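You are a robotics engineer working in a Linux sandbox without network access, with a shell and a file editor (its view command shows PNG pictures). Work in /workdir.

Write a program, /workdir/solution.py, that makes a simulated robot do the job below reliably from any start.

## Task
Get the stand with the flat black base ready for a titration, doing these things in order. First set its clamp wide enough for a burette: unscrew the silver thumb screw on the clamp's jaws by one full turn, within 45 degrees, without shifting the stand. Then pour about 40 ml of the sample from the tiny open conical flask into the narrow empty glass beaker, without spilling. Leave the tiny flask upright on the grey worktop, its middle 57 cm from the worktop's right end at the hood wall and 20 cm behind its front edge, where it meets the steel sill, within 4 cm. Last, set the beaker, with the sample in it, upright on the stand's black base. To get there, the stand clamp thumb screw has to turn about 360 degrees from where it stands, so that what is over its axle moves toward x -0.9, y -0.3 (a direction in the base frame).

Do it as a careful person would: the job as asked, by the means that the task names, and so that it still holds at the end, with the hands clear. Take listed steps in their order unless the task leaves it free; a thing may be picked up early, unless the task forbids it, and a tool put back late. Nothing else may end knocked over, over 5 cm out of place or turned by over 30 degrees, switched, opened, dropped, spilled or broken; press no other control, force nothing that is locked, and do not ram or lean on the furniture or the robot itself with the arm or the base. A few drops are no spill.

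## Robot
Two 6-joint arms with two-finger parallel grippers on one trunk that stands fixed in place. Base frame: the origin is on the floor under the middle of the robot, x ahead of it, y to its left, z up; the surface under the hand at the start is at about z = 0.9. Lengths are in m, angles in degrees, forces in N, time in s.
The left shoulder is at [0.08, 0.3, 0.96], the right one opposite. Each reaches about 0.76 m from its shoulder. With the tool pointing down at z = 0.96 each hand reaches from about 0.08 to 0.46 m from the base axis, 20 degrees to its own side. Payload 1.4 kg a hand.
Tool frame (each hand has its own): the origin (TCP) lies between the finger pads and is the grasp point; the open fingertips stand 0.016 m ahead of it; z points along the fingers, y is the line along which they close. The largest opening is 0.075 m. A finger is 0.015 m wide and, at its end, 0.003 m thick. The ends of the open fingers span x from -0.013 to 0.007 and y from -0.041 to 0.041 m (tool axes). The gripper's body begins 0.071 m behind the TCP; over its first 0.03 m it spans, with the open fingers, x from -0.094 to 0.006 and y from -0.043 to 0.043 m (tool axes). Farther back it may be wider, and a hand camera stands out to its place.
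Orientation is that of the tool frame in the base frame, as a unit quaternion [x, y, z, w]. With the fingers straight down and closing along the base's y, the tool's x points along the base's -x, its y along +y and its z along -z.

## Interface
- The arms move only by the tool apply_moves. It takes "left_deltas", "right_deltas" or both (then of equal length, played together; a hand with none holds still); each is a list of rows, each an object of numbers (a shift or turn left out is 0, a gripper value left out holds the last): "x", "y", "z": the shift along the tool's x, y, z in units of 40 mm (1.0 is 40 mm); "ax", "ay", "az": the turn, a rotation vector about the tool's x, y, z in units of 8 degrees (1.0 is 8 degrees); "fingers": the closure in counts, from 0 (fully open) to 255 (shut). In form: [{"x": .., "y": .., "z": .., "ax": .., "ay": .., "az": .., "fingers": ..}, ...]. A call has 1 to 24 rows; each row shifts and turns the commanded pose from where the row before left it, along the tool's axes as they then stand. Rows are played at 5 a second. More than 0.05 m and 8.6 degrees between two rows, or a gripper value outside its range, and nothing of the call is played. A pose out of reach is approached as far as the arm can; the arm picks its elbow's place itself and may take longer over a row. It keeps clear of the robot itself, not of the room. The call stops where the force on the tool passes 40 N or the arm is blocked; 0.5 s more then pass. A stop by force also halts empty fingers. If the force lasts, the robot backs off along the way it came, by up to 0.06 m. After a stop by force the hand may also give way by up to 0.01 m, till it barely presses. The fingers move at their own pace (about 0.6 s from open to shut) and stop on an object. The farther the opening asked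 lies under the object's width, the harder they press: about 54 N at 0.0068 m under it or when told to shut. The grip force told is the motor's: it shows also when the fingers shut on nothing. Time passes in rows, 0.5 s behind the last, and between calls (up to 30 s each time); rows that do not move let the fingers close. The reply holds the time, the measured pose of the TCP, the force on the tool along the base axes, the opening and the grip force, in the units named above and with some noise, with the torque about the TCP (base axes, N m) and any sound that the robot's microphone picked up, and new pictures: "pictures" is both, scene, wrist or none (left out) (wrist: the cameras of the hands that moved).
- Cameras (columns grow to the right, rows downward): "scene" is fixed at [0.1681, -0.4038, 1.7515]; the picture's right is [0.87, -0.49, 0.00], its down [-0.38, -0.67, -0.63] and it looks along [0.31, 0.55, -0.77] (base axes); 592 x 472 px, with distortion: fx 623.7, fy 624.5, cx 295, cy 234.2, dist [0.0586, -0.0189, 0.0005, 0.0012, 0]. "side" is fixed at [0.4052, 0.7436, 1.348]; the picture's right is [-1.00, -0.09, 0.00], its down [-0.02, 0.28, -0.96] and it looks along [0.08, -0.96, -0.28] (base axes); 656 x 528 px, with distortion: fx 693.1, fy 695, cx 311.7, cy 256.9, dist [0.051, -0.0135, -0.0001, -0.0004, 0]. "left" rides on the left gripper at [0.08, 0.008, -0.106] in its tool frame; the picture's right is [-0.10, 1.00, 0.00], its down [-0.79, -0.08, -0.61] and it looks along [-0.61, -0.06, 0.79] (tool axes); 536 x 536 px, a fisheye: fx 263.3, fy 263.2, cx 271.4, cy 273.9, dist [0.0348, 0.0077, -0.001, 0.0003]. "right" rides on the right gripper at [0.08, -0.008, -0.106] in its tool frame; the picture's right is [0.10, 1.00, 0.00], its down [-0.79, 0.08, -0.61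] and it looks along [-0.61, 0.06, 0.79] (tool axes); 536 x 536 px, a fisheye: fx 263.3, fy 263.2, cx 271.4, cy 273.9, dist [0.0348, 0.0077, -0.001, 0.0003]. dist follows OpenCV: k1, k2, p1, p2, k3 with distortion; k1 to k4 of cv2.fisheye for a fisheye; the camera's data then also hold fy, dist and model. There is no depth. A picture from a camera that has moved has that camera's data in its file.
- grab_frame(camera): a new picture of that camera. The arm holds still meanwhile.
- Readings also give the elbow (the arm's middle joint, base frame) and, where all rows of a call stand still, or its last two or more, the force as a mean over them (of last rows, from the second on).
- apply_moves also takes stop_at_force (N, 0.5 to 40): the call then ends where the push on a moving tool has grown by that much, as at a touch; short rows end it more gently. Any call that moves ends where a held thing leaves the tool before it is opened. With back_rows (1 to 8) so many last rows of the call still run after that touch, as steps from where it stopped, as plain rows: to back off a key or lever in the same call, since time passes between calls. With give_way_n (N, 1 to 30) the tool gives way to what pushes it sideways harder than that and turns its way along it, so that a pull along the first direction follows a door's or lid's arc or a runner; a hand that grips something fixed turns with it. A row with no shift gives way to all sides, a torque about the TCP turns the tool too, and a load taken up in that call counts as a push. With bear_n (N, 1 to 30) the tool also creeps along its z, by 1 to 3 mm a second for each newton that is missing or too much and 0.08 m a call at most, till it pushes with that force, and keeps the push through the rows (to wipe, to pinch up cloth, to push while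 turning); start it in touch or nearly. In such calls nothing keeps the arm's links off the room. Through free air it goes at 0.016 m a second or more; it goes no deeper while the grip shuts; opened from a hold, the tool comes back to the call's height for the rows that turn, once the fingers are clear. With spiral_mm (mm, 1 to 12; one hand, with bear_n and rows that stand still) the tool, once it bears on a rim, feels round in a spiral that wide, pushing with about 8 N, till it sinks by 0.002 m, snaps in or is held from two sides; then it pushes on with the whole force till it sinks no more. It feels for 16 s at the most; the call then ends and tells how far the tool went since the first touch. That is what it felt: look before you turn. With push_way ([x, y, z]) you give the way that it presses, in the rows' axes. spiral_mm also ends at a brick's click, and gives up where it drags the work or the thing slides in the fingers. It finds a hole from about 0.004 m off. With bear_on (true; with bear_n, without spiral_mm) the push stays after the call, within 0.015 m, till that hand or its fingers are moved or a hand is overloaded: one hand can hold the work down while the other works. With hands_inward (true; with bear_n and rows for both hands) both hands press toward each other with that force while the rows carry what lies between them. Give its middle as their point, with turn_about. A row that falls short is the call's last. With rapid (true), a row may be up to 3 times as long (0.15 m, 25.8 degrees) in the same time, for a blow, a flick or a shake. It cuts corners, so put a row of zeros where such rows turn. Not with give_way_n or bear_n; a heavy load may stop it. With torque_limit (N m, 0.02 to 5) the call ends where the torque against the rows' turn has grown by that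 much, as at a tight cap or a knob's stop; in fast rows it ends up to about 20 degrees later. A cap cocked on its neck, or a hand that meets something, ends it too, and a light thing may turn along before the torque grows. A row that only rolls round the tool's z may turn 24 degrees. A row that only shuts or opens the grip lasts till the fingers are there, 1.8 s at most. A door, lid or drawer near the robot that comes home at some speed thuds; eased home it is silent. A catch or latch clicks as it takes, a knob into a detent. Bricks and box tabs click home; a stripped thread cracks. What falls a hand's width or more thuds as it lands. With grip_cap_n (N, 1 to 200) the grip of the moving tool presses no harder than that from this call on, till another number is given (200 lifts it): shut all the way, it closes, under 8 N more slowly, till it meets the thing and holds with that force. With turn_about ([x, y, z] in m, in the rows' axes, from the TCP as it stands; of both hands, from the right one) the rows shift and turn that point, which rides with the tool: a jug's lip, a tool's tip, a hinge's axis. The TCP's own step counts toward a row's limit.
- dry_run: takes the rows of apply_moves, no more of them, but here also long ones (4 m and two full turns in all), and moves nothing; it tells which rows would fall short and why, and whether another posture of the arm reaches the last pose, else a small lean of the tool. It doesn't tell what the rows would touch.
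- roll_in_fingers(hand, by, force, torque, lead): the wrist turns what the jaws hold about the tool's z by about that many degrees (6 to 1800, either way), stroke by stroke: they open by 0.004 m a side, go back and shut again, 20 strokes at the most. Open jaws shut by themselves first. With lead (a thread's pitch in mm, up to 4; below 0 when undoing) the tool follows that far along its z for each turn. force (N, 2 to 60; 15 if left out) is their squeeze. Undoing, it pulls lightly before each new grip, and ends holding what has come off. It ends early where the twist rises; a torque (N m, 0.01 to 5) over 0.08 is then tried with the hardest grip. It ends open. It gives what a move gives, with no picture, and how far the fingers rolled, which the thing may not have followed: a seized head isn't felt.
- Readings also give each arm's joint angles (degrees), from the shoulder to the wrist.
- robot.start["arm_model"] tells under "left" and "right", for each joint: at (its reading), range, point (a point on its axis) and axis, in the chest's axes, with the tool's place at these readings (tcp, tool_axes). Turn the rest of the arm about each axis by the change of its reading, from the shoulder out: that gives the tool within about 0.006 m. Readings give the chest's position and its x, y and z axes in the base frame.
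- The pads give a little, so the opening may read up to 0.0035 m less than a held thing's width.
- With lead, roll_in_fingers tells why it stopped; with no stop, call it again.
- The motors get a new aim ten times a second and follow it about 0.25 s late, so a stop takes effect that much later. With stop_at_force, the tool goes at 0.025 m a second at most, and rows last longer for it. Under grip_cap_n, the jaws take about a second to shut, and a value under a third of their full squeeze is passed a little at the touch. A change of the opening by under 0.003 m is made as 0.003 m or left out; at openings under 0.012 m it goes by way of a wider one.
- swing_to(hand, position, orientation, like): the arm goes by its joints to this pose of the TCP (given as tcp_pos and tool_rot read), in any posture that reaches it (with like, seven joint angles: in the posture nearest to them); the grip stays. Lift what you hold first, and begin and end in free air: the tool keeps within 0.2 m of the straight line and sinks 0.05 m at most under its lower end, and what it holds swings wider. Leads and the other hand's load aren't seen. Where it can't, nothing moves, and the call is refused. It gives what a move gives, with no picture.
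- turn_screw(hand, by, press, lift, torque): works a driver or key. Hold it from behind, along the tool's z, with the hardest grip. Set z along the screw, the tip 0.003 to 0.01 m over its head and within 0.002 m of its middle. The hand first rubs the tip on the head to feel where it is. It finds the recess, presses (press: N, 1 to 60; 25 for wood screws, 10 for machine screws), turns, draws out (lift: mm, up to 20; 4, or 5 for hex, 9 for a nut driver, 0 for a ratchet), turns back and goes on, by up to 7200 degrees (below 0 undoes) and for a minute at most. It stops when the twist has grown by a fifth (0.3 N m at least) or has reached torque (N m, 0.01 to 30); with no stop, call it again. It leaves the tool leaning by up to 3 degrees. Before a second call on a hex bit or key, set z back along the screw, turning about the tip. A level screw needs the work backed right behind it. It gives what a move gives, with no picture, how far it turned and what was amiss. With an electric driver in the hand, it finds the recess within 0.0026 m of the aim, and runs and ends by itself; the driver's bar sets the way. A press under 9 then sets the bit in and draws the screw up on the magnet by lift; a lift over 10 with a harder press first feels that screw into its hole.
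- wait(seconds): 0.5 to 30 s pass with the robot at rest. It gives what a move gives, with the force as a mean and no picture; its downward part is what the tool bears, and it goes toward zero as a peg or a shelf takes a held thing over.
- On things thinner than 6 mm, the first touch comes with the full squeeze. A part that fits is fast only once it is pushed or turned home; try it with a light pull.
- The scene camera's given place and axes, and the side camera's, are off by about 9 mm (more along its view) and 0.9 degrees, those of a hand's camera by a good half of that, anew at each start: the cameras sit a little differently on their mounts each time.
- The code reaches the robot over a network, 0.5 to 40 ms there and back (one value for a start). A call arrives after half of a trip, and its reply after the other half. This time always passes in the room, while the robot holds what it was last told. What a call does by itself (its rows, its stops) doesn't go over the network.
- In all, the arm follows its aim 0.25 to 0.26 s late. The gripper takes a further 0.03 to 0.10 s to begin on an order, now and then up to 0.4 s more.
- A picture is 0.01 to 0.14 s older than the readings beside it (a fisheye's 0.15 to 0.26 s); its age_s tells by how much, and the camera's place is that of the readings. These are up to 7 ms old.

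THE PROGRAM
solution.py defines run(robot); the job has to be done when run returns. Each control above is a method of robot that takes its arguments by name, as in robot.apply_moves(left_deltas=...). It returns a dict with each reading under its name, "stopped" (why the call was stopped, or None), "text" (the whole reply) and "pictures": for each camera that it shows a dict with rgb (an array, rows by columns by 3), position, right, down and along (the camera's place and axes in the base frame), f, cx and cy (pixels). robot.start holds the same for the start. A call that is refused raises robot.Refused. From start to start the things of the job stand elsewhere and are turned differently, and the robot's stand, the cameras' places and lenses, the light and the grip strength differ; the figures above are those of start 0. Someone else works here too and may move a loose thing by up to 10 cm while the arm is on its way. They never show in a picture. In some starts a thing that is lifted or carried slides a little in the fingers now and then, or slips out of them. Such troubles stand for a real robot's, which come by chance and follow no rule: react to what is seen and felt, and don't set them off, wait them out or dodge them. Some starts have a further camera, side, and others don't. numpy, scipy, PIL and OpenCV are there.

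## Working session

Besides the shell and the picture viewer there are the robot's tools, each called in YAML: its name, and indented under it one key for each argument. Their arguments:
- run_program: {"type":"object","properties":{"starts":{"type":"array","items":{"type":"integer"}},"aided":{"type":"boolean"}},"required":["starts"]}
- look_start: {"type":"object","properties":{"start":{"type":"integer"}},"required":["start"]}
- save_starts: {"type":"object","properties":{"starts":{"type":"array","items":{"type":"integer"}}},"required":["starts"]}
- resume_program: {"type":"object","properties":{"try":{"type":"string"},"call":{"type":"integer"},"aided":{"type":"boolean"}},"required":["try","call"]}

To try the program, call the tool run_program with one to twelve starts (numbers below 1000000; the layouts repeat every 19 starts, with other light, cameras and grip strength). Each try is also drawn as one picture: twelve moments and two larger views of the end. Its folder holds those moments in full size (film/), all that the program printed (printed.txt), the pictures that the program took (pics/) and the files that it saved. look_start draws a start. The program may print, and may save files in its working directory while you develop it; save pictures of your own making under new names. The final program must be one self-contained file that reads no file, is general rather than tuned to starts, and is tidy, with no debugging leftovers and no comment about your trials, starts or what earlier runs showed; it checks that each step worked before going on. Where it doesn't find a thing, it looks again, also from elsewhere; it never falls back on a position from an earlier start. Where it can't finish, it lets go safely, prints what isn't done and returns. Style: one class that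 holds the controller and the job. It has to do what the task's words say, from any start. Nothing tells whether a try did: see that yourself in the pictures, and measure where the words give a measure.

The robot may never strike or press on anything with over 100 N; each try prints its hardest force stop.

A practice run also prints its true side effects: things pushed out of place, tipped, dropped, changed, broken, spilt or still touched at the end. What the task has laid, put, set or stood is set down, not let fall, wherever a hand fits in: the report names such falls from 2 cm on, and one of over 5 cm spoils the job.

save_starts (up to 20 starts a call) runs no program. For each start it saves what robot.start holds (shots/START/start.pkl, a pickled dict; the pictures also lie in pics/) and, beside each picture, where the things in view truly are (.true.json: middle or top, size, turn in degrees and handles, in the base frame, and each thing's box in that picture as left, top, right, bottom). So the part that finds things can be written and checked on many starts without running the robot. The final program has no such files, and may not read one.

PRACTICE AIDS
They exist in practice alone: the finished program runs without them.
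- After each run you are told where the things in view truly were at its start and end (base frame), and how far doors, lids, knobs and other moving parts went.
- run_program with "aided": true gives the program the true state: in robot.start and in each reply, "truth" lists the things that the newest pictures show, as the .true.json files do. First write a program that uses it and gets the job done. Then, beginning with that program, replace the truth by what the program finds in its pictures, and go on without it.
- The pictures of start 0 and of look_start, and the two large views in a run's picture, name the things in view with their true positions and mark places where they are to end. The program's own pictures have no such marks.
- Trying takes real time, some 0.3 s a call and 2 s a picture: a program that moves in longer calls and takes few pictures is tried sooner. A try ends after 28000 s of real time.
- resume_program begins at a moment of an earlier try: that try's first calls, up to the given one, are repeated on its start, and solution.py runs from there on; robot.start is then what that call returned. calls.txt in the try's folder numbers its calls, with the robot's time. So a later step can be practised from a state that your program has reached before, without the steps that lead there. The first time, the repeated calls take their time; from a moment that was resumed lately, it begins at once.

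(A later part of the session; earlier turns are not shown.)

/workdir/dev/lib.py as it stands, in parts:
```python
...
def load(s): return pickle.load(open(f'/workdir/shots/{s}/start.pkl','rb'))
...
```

View /workdir/pics/a.png

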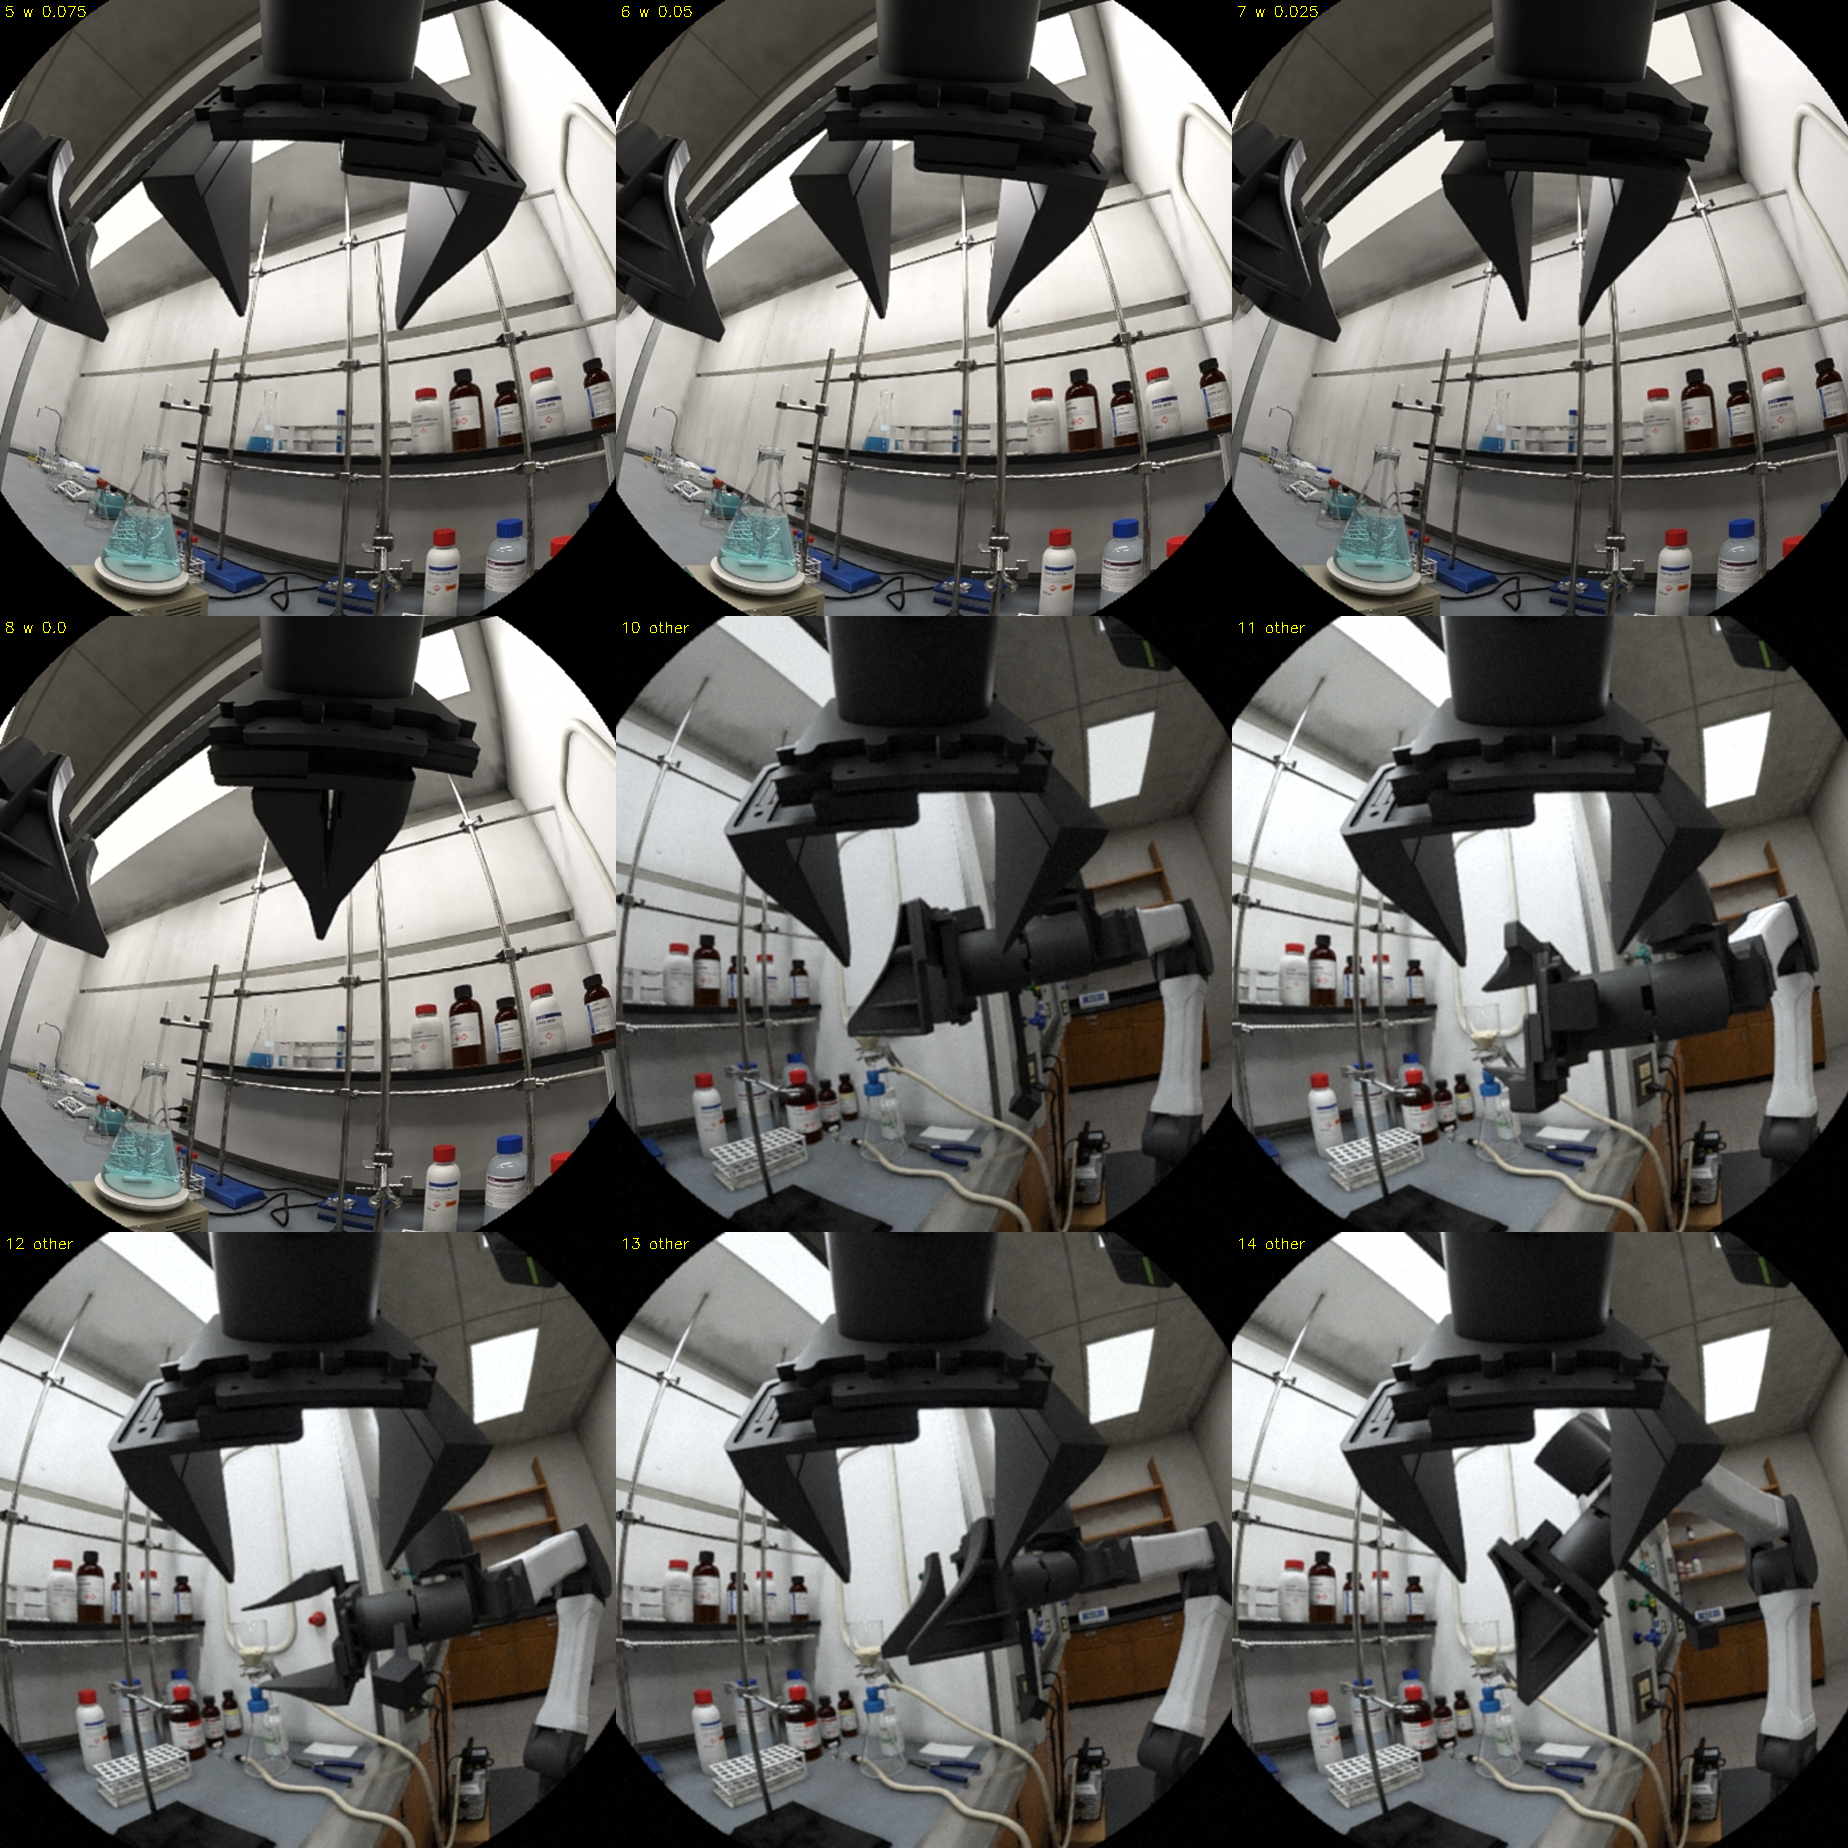

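```bash
cd /workdir; ls; ls dev runs; cat dev/lib.py; cat dev/base.py
```

```text
crops.py
dev
dump.py
pics
runs
shots
solution.py
start0
dev:
base.py
e1.py
e2.py
e3.py
err1.py
err2.py
gauge.py
groups.pkl
lib.py
map.pkl
mont.py
reach.py
sfm.py
sfm1.pkl
sfm2.pkl
sfm2.py
sfm3.py
views.pkl
vw.py

runs:
002_start0
003_start0
003_start13
003_start7
003_start9
004_start0
import numpy as np, pickle, json, cv2
from scipy.spatial.transform import Rotation as Rot
from scipy.optimize import least_squares
np.set_printoptions(precision=4,suppress=True,linewidth=170)
def unit(v):
    v=np.asarray(v,float); return v/np.linalg.norm(v,axis=-1,keepdims=True)
def rot(v): return cv2.Rodrigues(np.asarray(v,float))[0]
def rvec(R): return Rot.from_matrix(R).as_rotvec()
class Arm:
    def __init__(s,start,side):
        m=start['arm_model'][side]; k=[0,1,3,4,5,6]
        s.at=np.radians(m['at'])[k]; s.axis=unit(np.array(m['axis'])[k]); c=np.array(start['chest position'])
        s.point=np.array(m['point'])[k]+c; s.range=np.radians(m['range'])[k]
        s.tcp=np.array(m['tcp'])+c; s.R=Rot.from_matrix(np.array(m['tool_axes']).T).as_matrix()
    def chain(s,q):
        R=np.eye(3); t=np.zeros(3); P=[];A=[];Rs=[]
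        for a,p,d in zip(s.axis,s.point,q-s.at):
            P.append(R@p+t); A.append(R@a)
            r=rot(a*d); t=t+R@(p-r@p); R=R@r; Rs.append(R)
        return R@s.tcp+t,R@s.R,np.array(P),np.array(A),Rs
    def fk(s,q): return s.chain(q)[:2]
    def ik(s,p,R,q0=None,it=60):
        q=(s.at if q0 is None else q0).copy()
        for i in range(it):
            pp,RR,P,A,_=s.chain(q)
            e=np.r_[p-pp,0.2*rvec(R@RR.T)]
            if np.linalg.norm(e)<1e-5: break
            J=np.vstack([np.cross(A,pp-P).T,0.2*A.T])
            d=np.linalg.solve(J.T@J+1e-4*np.eye(6),J.T@e)
            d*=min(1,0.4/np.abs(d).max())
            q=np.clip(q+d,s.range[:,0],s.range[:,1])
        return q,np.linalg.norm(e)
def frame(z,xhint):
    z=unit(z); x=unit(np.asarray(xhint,float)-z*np.dot(z,xhint)); return np.c_[x,np.cross(z,x),z]
def aim(yaw,pitch,roll=0):
    return rot([0,0,np.radians(yaw)])@rot([0,np.radians(pitch),0])@np.array([[0,0,1],[0,1,0],[-1,0,0.]])@rot([0,0,np.radians(roll)])
class Cam:
    def __init__(s,d):
        s.d=d; s.p=np.array(d['position'],float); s.R=Rot.from_matrix(np.c_[d['right'],d['down'],d['along']]).as_matrix()
        s.f=np.array([d['f'],d['fy']]); s.c=np.array([d['cx'],d['cy']]); s.k=np.array(d['dist'],float); s.fish=d['model']=='fisheye'
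        s.rgb=d.get('rgb')
    def moved(s,R,p):
        import copy; c=copy.copy(s); c.R=R; c.p=p; return c
    def proj(s,P):
        X=(np.asarray(P,float)-s.p)@s.R; k=s.k
        if s.fish:
            r=np.hypot(X[...,0],X[...,1])+1e-12; t=np.arctan2(r,X[...,2]); t2=t*t
            d=t*(1+t2*(k[0]+t2*(k[1]+t2*(k[2]+t2*k[3]))))
            return X[...,:2]*(d/r)[...,None]*s.f+s.c
        z=np.maximum(X[...,2],1e-3); x=X[...,0]/z;y=X[...,1]/z; r2=x*x+y*y; rr=np.minimum(r2,1.5); g=1+rr*(k[0]+rr*(k[1]+rr*k[4]))
        return np.stack([x*g+2*k[2]*x*y+k[3]*(r2+2*x*x),y*g+k[2]*(r2+2*y*y)+2*k[3]*x*y],-1)*s.f+s.c
    def ray(s,uv):
        uv=np.asarray(uv,float); n=(uv-s.c)/s.f;k=s.k
        if s.fish:
            d=np.linalg.norm(n,axis=-1)+1e-12; t=d.copy()
            for i in range(12):
                t2=t*t; t=d/(1+t2*(k[0]+t2*(k[1]+t2*(k[2]+t2*k[3]))))
            X=np.concatenate([n*(np.sin(t)/d)[...,None],np.cos(t)[...,None]],-1)
        else:
            u=cv2.undistortPoints(n.reshape(-1,1,2),np.eye(3),k).reshape(n.shape); X=unit(np.concatenate([u,np.ones(u.shape[:-1]+(1,))],-1))
        return X@s.R.T
    def onz(s,uv,z):
        r=s.ray(uv); return s.p+r*((z-s.p[2])/r[...,2])[...,None]
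def load(s): return pickle.load(open(f'/workdir/shots/{s}/start.pkl','rb'))
def truth(s):
    import glob
    T={}
    for f in glob.glob(f'/workdir/shots/{s}/pics/*.true.json'):
        for t in json.load(open(f))['things']: T[t['name']]=t
    return T
class X:
    def __init__(s,robot):
        s.r=robot; s.last=robot.start; s.arm={h:Arm(robot.start,h) for h in ('left','right')}
        s.cmd={h:s.pose(h) for h in s.arm}; s.log=[]; s.n=0; s.f=open('dbg.txt','w'); s.tr=[]
    def pose(s,h): return np.array(s.last[h+'_tcp_pos']),Rot.from_quat(s.last[h+'_tool_rot']).as_matrix()
    def say(s,*a): print(*a,file=s.f,flush=True)
    def q(s,h): return np.radians(s.last[h+'_joint angles'])[[0,1,3,4,5,6]]
    def rows(s,h,path):
        out=[]; p0,R0=s.cmd[h]
        for p,R in path:
            d=R0.T@(p-p0)/0.04; a=np.degrees(rvec(R0.T@R))/8
            out.append(dict(zip(('x','y','z','ax','ay','az'),map(float,np.r_[d,a])))); p0,R0=p,R
        s.cmd[h]=(p0,R0); return out
    def play(s,h,rows,tag='',**kw):
        for i in range(0,len(rows),24):
            r=s.r.apply_moves(**{h+'_deltas':rows[i:i+24]},**kw); s.last={**s.last,**r}
            if r['stopped']: print('STOP',r['stopped']); break
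        p,R=s.pose(h); c=s.cmd[h]
        s.tr.append(dict(tag=tag,h=h,cmd=c,p=p,R=R,q=s.q(h),t=r['t'],F=r[h+'_contact_force'],w=r[h+'_grip_width'],text=r['text']))
        s.say(f"{tag} t={r['t']} {h} p={p} err_mm={(p-c[0])*1000} rot={np.degrees(rvec(R@c[1].T)).round(1)} F={r[h+'_contact_force']} q={r[h+'_joint angles']} w={r[h+'_grip_width']}")
        return r
    def line(s,h,p,R=None,step=0.03,turn=7,rest=1,tag='',**kw):
        p0,R0=s.cmd[h]; R=R0 if R is None else R; v=rvec(R0.T@R); p=np.asarray(p,float)
        if s.arm[h].ik(p,R,s.q(h))[1]>1e-3: print('UNREACHABLE',p); return
        n=int(max(1,np.ceil(np.linalg.norm(p-p0)/step),np.ceil(np.degrees(np.linalg.norm(v))/turn)))
        return s.play(h,s.rows(h,[(p0+(p-p0)*k/n,R0@rot(v*k/n)) for k in range(1,n+1)])+[{'x':0}]*rest,tag,**kw)
    def grip(s,h,w,**kw):
        return s.play(h,[{'fingers':float(np.clip(255*(1-w/0.075),0,255))}],'grip',**kw)
    def snap(s,cam,tag=''):
        r=s.r.grab_frame(camera=cam); s.last={**s.last,**r}
        s.log.append(dict(tag=tag,cam=cam,pic=r['pictures'][cam],read={k:v for k,v in s.last.items() if k not in('pictures','text','arm_model')}))
        s.say('snap',len(s.log)-1,cam,tag)
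        return Cam(r['pictures'][cam])
    def save(s): pickle.dump(dict(start=s.r.start,log=s.log,tr=s.tr),open('log.pkl','wb'))
def screw_frame(al,ph,a=unit([0.32,-0.95,0]),sg=1):
    f=np.array([a[1],-a[0],0]); r=np.cos(np.radians(ph))*np.array([0,0,1.])+np.sin(np.radians(ph))*f
    z=-(np.cos(np.radians(al))*a+np.sin(np.radians(al))*r); return frame(z,sg*(a-r*0.01))
```

```bash
cd /workdir; cat dev/e3.py; cat dev/vw.py; cat dev/mont.py; ls shots/0 shots/0/pics; python3 -c "
import json
d=json.load(open('shots/0/pics/'+[f for f in __import__('os').listdir('shots/0/pics') if 'scene' in f and 'true' in f][0]))
print(json.dumps(d)[:5000])"
```

```text
def run(robot):
    x=X(robot); h='right'
    T={t['name']:t for t in robot.start['truth']}
    o=np.array(T['hood worktop']['centre'])-[0.725,0.905,0.885]
    W=np.array([0.558,-0.095,1.11])+o
    x.line(h,[0.36,-0.25,1.15],aim(20,40))
    x.line('left',[0.30,0.15,1.2],aim(-30,40))
    x.line('left',[0.30,0.06,1.3],aim(-40,5))
    x.line(h,[0.36,-0.1,1.3],aim(30,5))
    for hh in ('left','right'):
        for w in (0.075,0.05,0.025,0.0,0.075):
            x.grip(hh,w); x.snap(hh,f'w {w}')
    x.line('left',[0.24,0.03,1.26],aim(-60,20))
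    for p,R in (([0.36,-0.08,1.2],aim(10,0)),([0.36,-0.08,1.2],aim(10,0,-80)),([0.36,-0.08,1.2],aim(10,0,80)),([0.32,-0.06,1.2],aim(50,0,0)),([0.32,-0.08,1.17],aim(20,40,0))):
        x.line(h,p,R); x.snap('left','other')
    x.line('left',[0.25,0.25,1.15],aim(-20,40))
    x.line(h,[0.42,-0.16,1.15],aim(30,30,-45))
    R=screw_frame(60,70); c=W-0.06*R[:,2]; x.line(h,c,R)
    a=unit([0.32,-0.95,0]); f=np.array([a[1],-a[0],0])
    for nm,d in (('up',np.array([0,0,1.])),('f',f),('a',a)):
        for k in list(range(1,13))+list(range(11,-13,-1))+list(range(-11,1)):
            x.line(h,c+d*k*0.001,R,rest=0,tag=f'{nm} {k}')
    for k in range(1,37):
        t=k*np.pi/6; x.line(h,c+0.008*(np.sin(t)*f+np.cos(t)*np.array([0,0,1.])),R,rest=0,tag=f'circ {k}')
    x.save()
from lib import *
_D={}
def getlog(run):
    if run not in _D: _D[run]=pickle.load(open(run+'/log.pkl','rb'))
    return _D[run]
VS=pickle.load(open('/workdir/dev/views.pkl','rb'))
def view(run,i):
    v=[v for v in VS if v['run'].endswith(run) and v['i']==i][0]
    return Cam(getlog(v['run'])['log'][i]['pic']).moved(v['R'],v['p'])
def rect(c,o,u,v,ur,vr,res,grid=0.01,gain=1.0,label=''):
    us=np.arange(ur[0],ur[1],res); vs=np.arange(vr[1],vr[0],-res)
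    P=np.asarray(o,float)+us[None,:,None]*np.asarray(u,float)+vs[:,None,None]*np.asarray(v,float)
    uv=c.proj(P).astype(np.float32); im=cv2.remap(np.ascontiguousarray(c.rgb[...,::-1]),uv[...,0],uv[...,1],cv2.INTER_CUBIC)
    im=(255*(im/255.)**(1/gain)).astype(np.uint8)
    if grid:
        for a in np.arange(np.ceil(ur[0]/grid),ur[1]/grid):
            for b in np.arange(np.ceil(vr[0]/grid),vr[1]/grid):
                x,y=int(round((a*grid-ur[0])/res)),int(round((vr[1]-b*grid)/res))
                cv2.circle(im,(x,y),2 if a%5==0 and b%5==0 else 1,(0,0,255) if a==0 or b==0 else (0,255,0),-1)
    cv2.putText(im,label,(4,16),0,0.5,(0,255,255),1)
    return im
def tile(T,name='a',W=1900):
    h=max(t.shape[0] for t in T); w=max(t.shape[1] for t in T); n=max(1,min(len(T),W//w))
    M=np.zeros((h*((len(T)+n-1)//n),w*n,3),np.uint8)
    for j,t in enumerate(T): M[h*(j//n):h*(j//n)+t.shape[0],w*(j%n):w*(j%n)+t.shape[1]]=t
    cv2.imwrite(f'/workdir/pics/{name}.png',M)
import sys,pickle,numpy as np,cv2
# mont.py run idx,idx,.. [scale] [flip] [crop x0,y0,x1,y1]
run=sys.argv[1]
import glob
run=glob.glob(f'/workdir/runs/{run}*')[0]
L=pickle.load(open(run+'/log.pkl','rb'))['log']
sp=sys.argv[2]
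idx=[i for part in sp.split(',') for i in (range(int(part.split('-')[0]),min(len(L),int(part.split('-')[1])+1)) if '-' in part else [int(part)])]
sc=float(sys.argv[3]) if len(sys.argv)>3 else 1
k=int(sys.argv[4]) if len(sys.argv)>4 else 0
crop=list(map(int,sys.argv[5].split(','))) if len(sys.argv)>5 else None
T=[]
for i in idx:
    im=L[i]['pic']['rgb'][...,::-1]
    if crop: im=im[crop[1]:crop[3],crop[0]:crop[2]]
    if L[i]['cam'] in('left','right'): im=np.rot90(im,k)
    im=cv2.resize(np.ascontiguousarray(im),None,fx=sc,fy=sc,interpolation=cv2.INTER_CUBIC)
    cv2.putText(im,f"{i} {L[i]['tag']}",(4,16),0,0.5,(0,255,255),1); T.append(im)
h=max(t.shape[0] for t in T); w=max(t.shape[1] for t in T); n=max(1,min(len(T),1900//w))
W=np.zeros((h*((len(T)+n-1)//n),w*n,3),np.uint8)
for j,t in enumerate(T): W[h*(j//n):h*(j//n)+t.shape[0],w*(j%n):w*(j%n)+t.shape[1]]=t
cv2.imwrite('/workdir/pics/'+(sys.argv[6] if len(sys.argv)>6 else 'v')+'.png',W)
shots/0:
pics
start.pkl

shots/0/pics:
000_left.json
000_left.png
000_left.true.json
000_right.json
000_right.png
000_right.true.json
000_scene.json
000_scene.png
000_scene.true.json
000_side.json
000_side.png
000_side.true.json
{"time_s": 0.0, "things": [{"name": "stand clamp thumb screw", "centre": [0.557, -0.092, 1.11], "handles": [[0.558, -0.095, 1.11]], "moves": "turns", "axis": [0.32, -0.95, 0.0], "pivot": [0.553, -0.08, 1.11], "now": 0.0, "shut_open": [0.0, 720.0], "box": [429, 265, 446, 280]}, {"name": "tiny conical flask", "centre": [0.46, 0.15, 0.953], "size": [0.065, 0.065, 0.105], "yaw": -90.0, "tilt": 0, "foot_top_z": [0.9, 1.005], "box": [262, 217, 301, 279]}, {"name": "narrow beaker", "centre": [0.447, 0.059, 0.941], "size": [0.064, 0.064, 0.081], "yaw": -32.0, "tilt": 0, "foot_top_z": [0.9, 0.981], "box": [279, 262, 324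, 322]}, {"name": "hood worktop", "centre": [0.725, 0.905, 0.885], "size": [2.75, 0.65, 0.03], "yaw": -90.0, "tilt": 0, "foot_top_z": [0.87, 0.9], "box": [72, -7, 595, 476]}, {"name": "retort stand base", "top": [0.517, -0.087, 0.919], "size": [0.08, 0.1], "yaw": -90.0}, {"name": "heat knob", "centre": [0.429, 0.335, 0.966], "handles": [[0.428, 0.335, 0.968]], "moves": "turns", "axis": [0.49, 0.0, -0.87], "pivot": [0.432, 0.335, 0.96], "now": 0.0, "shut_open": [0.0, 270.0], "box": [207, 169, 223, 182]}, {"name": "spare hose", "centre": [0.427, -0.26, 0.892], "corners": [[0.641, -0.316, 0.914], [0.274, -0.232, 0.789], [0.274, -0.234, 0.817], [0.641, -0.316, 0.914]], "top_z": 0.914}, {"name": "pliers", "centre": [0.471, -0.341, 0.907], "size": [0.15, 0.046, 0.016], "yaw": 173.0, "tilt": 0, "foot_top_z": [0.898, 0.915]}, {"name": "stir knob", "centre": [0.429, 0.24, 0.966], "handles": [[0.428, 0.24, 0.968]], "moves": "turns", "axis": [0.49, 0.0, -0.87], "pivot": [0.432, 0.24, 0.96], "now": 90.0, "shut_open": [0.0, 270.0], "box": [234, 201, 248, 218]}, {"name": "pliers handle", "centre": [0.457, -0.368, 0.907], "moves": "turns", "axis": [0.0, 0.0, 1.0], "pivot": [0.504, -0.358, 0.899], "now": -0.0, "shut_open": [0.0, 24.0]}, {"name": "funnel adaptor", "centre": [0.58, -0.329, 1.059], "size": [0.058, 0.042, 0.118], "yaw": -90.0, "tilt": 0, "foot_top_z": [1.0, 1.118], "box": [547, 399, 595, 464]}, {"name": "filter flask", "centre": [0.58, -0.321, 0.975], "size": [0.095, 0.095, 0.151], "yaw": -90.0, "tilt": 0, "foot_top_z": [0.9, 1.051], "box": [495, 437, 575, 475]}, {"name": "funnel clamp", "centre": [0.58, -0.366, 1.09], "size": [0.124, 0.048, 0.081], "yaw": -90.0, "tilt": 0, "foot_top_z": [1.049, 1.13], "box": [561, 404, 594, 452]}, {"name": "white wipe", "centre": [0.492, -0.436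, 0.901], "corners": [[0.547, -0.467, 0.901], [0.548, -0.412, 0.902], [0.436, -0.409, 0.901], [0.436, -0.464, 0.901]], "top_z": 0.902, "own_corners": [[0.436, -0.409, 0.901], [0.439, -0.409, 0.902], [0.548, -0.412, 0.902], [0.545, -0.412, 0.901]], "lies_open": 0.55}, {"name": "filter funnel", "centre": [0.58, -0.322, 1.167], "size": [0.074, 0.073, 0.097], "yaw": -62.0, "tilt": 0, "foot_top_z": [1.118, 1.215], "box": [573, 352, 594, 431]}, {"name": "hotplate stirrer", "centre": [0.513, 0.288, 1.15], "size": [0.153, 0.238, 0.5], "yaw": -90.0, "tilt": 0, "foot_top_z": [0.9, 1.4], "box": [192, -4, 348, 251]}]}
```

View /workdir/start0/pics/000_scene.png

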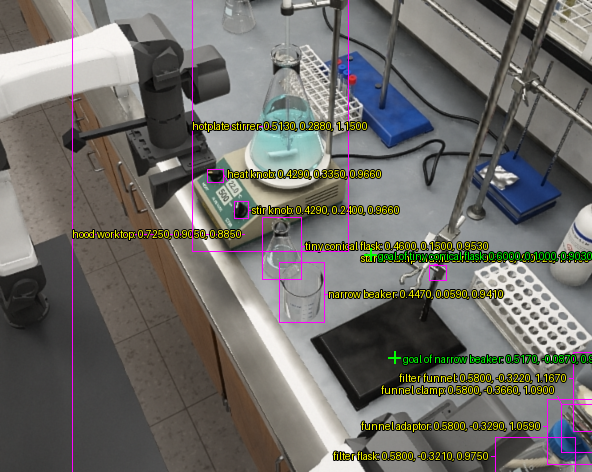

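```bash
cd /workdir/dev; python3 mont.py 003_start0 4-14 0.85 2 0,0,536,536 a; python3 mont.py 003_start0 15-26 0.85 3 0,0,536,536 b; cat e2.py
```

```text
def run(robot):
    x=X(robot); h='right'
    T={t['name']:t for t in robot.start['truth']}
    o=np.array(T['hood worktop']['centre'])-[0.725,0.905,0.885]
    W=np.array([0.558,-0.095,1.11])+o
    x.snap('scene'); x.snap('side'); x.snap('left'); x.snap('right')
    def go(p,R,tag=''): x.line(h,np.array(p)+o,R); x.snap(h,tag)
    go([0.38,-0.25,1.12],aim(20,50))
    go([0.42,-0.2,1.14],aim(20,60))
    go([0.42,-0.15,1.12],aim(25,40))
    go([0.40,-0.05,1.10],aim(30,45))
    go([0.42,0.03,1.10],aim(35,55))
    go([0.44,0.08,1.06],aim(45,50))
    go([0.42,-0.05,1.18],aim(25,45))
    go([0.48,-0.12,1.22],aim(25,35))
    go([0.50,-0.15,1.24],aim(25,50))
    go([0.52,-0.15,1.20],aim(30,20))
    go([0.45,-0.16,1.18],aim(35,30,-45))
    for al,ph,d,dz in [(60,70,0.10,0),(60,70,0.06,0),(60,70,0.06,0.006),(60,70,0.06,0),(60,70,0.06,-0.006),(60,70,0.06,0),(50,90,0.06,0),(45,65,0.05,0),(70,60,0.05,0),(80,60,0.06,0),(60,70,0.035,0),(60,70,0.1,0)]:
        R=screw_frame(al,ph); x.line(h,W-d*R[:,2]+[0,0,dz],R); x.snap(h,f'{al} {ph} {d}')
    go([0.42,-0.15,1.12],aim(25,40))
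    go([0.42,-0.15,1.14],aim(10,30,30))
    go([0.42,-0.15,1.12],aim(25,40))
    go([0.33,-0.25,1.10],aim(10,60))
    h='left'
    go([0.33,0.22,1.08],aim(-20,55))
    go([0.40,0.12,1.08],aim(-25,55))
    go([0.45,0.11,1.08],aim(-20,60))
    go([0.48,0.08,1.08],aim(-25,50))
    go([0.45,0.0,1.08],aim(-40,45))
    go([0.46,0.0,1.18],aim(-45,35))
    go([0.52,0.02,1.20],aim(-45,30))
    go([0.50,0.04,1.16],aim(-45,20,45))
    go([0.50,0.04,1.14],aim(-45,20,80))
    go([0.45,0.08,1.12],aim(-25,30,-45))
    go([0.45,0.08,1.10],aim(-15,0,-80))
    go([0.42,0.12,1.08],aim(-25,40))
    go([0.39,0.16,1.02],aim(-15,35))
    go([0.39,0.16,1.0],aim(-15,20))
    go([0.39,0.10,1.0],aim(-25,25))
    go([0.40,0.12,1.08],aim(-25,55))
    x.snap('scene'); x.snap('side')
    x.save()
```

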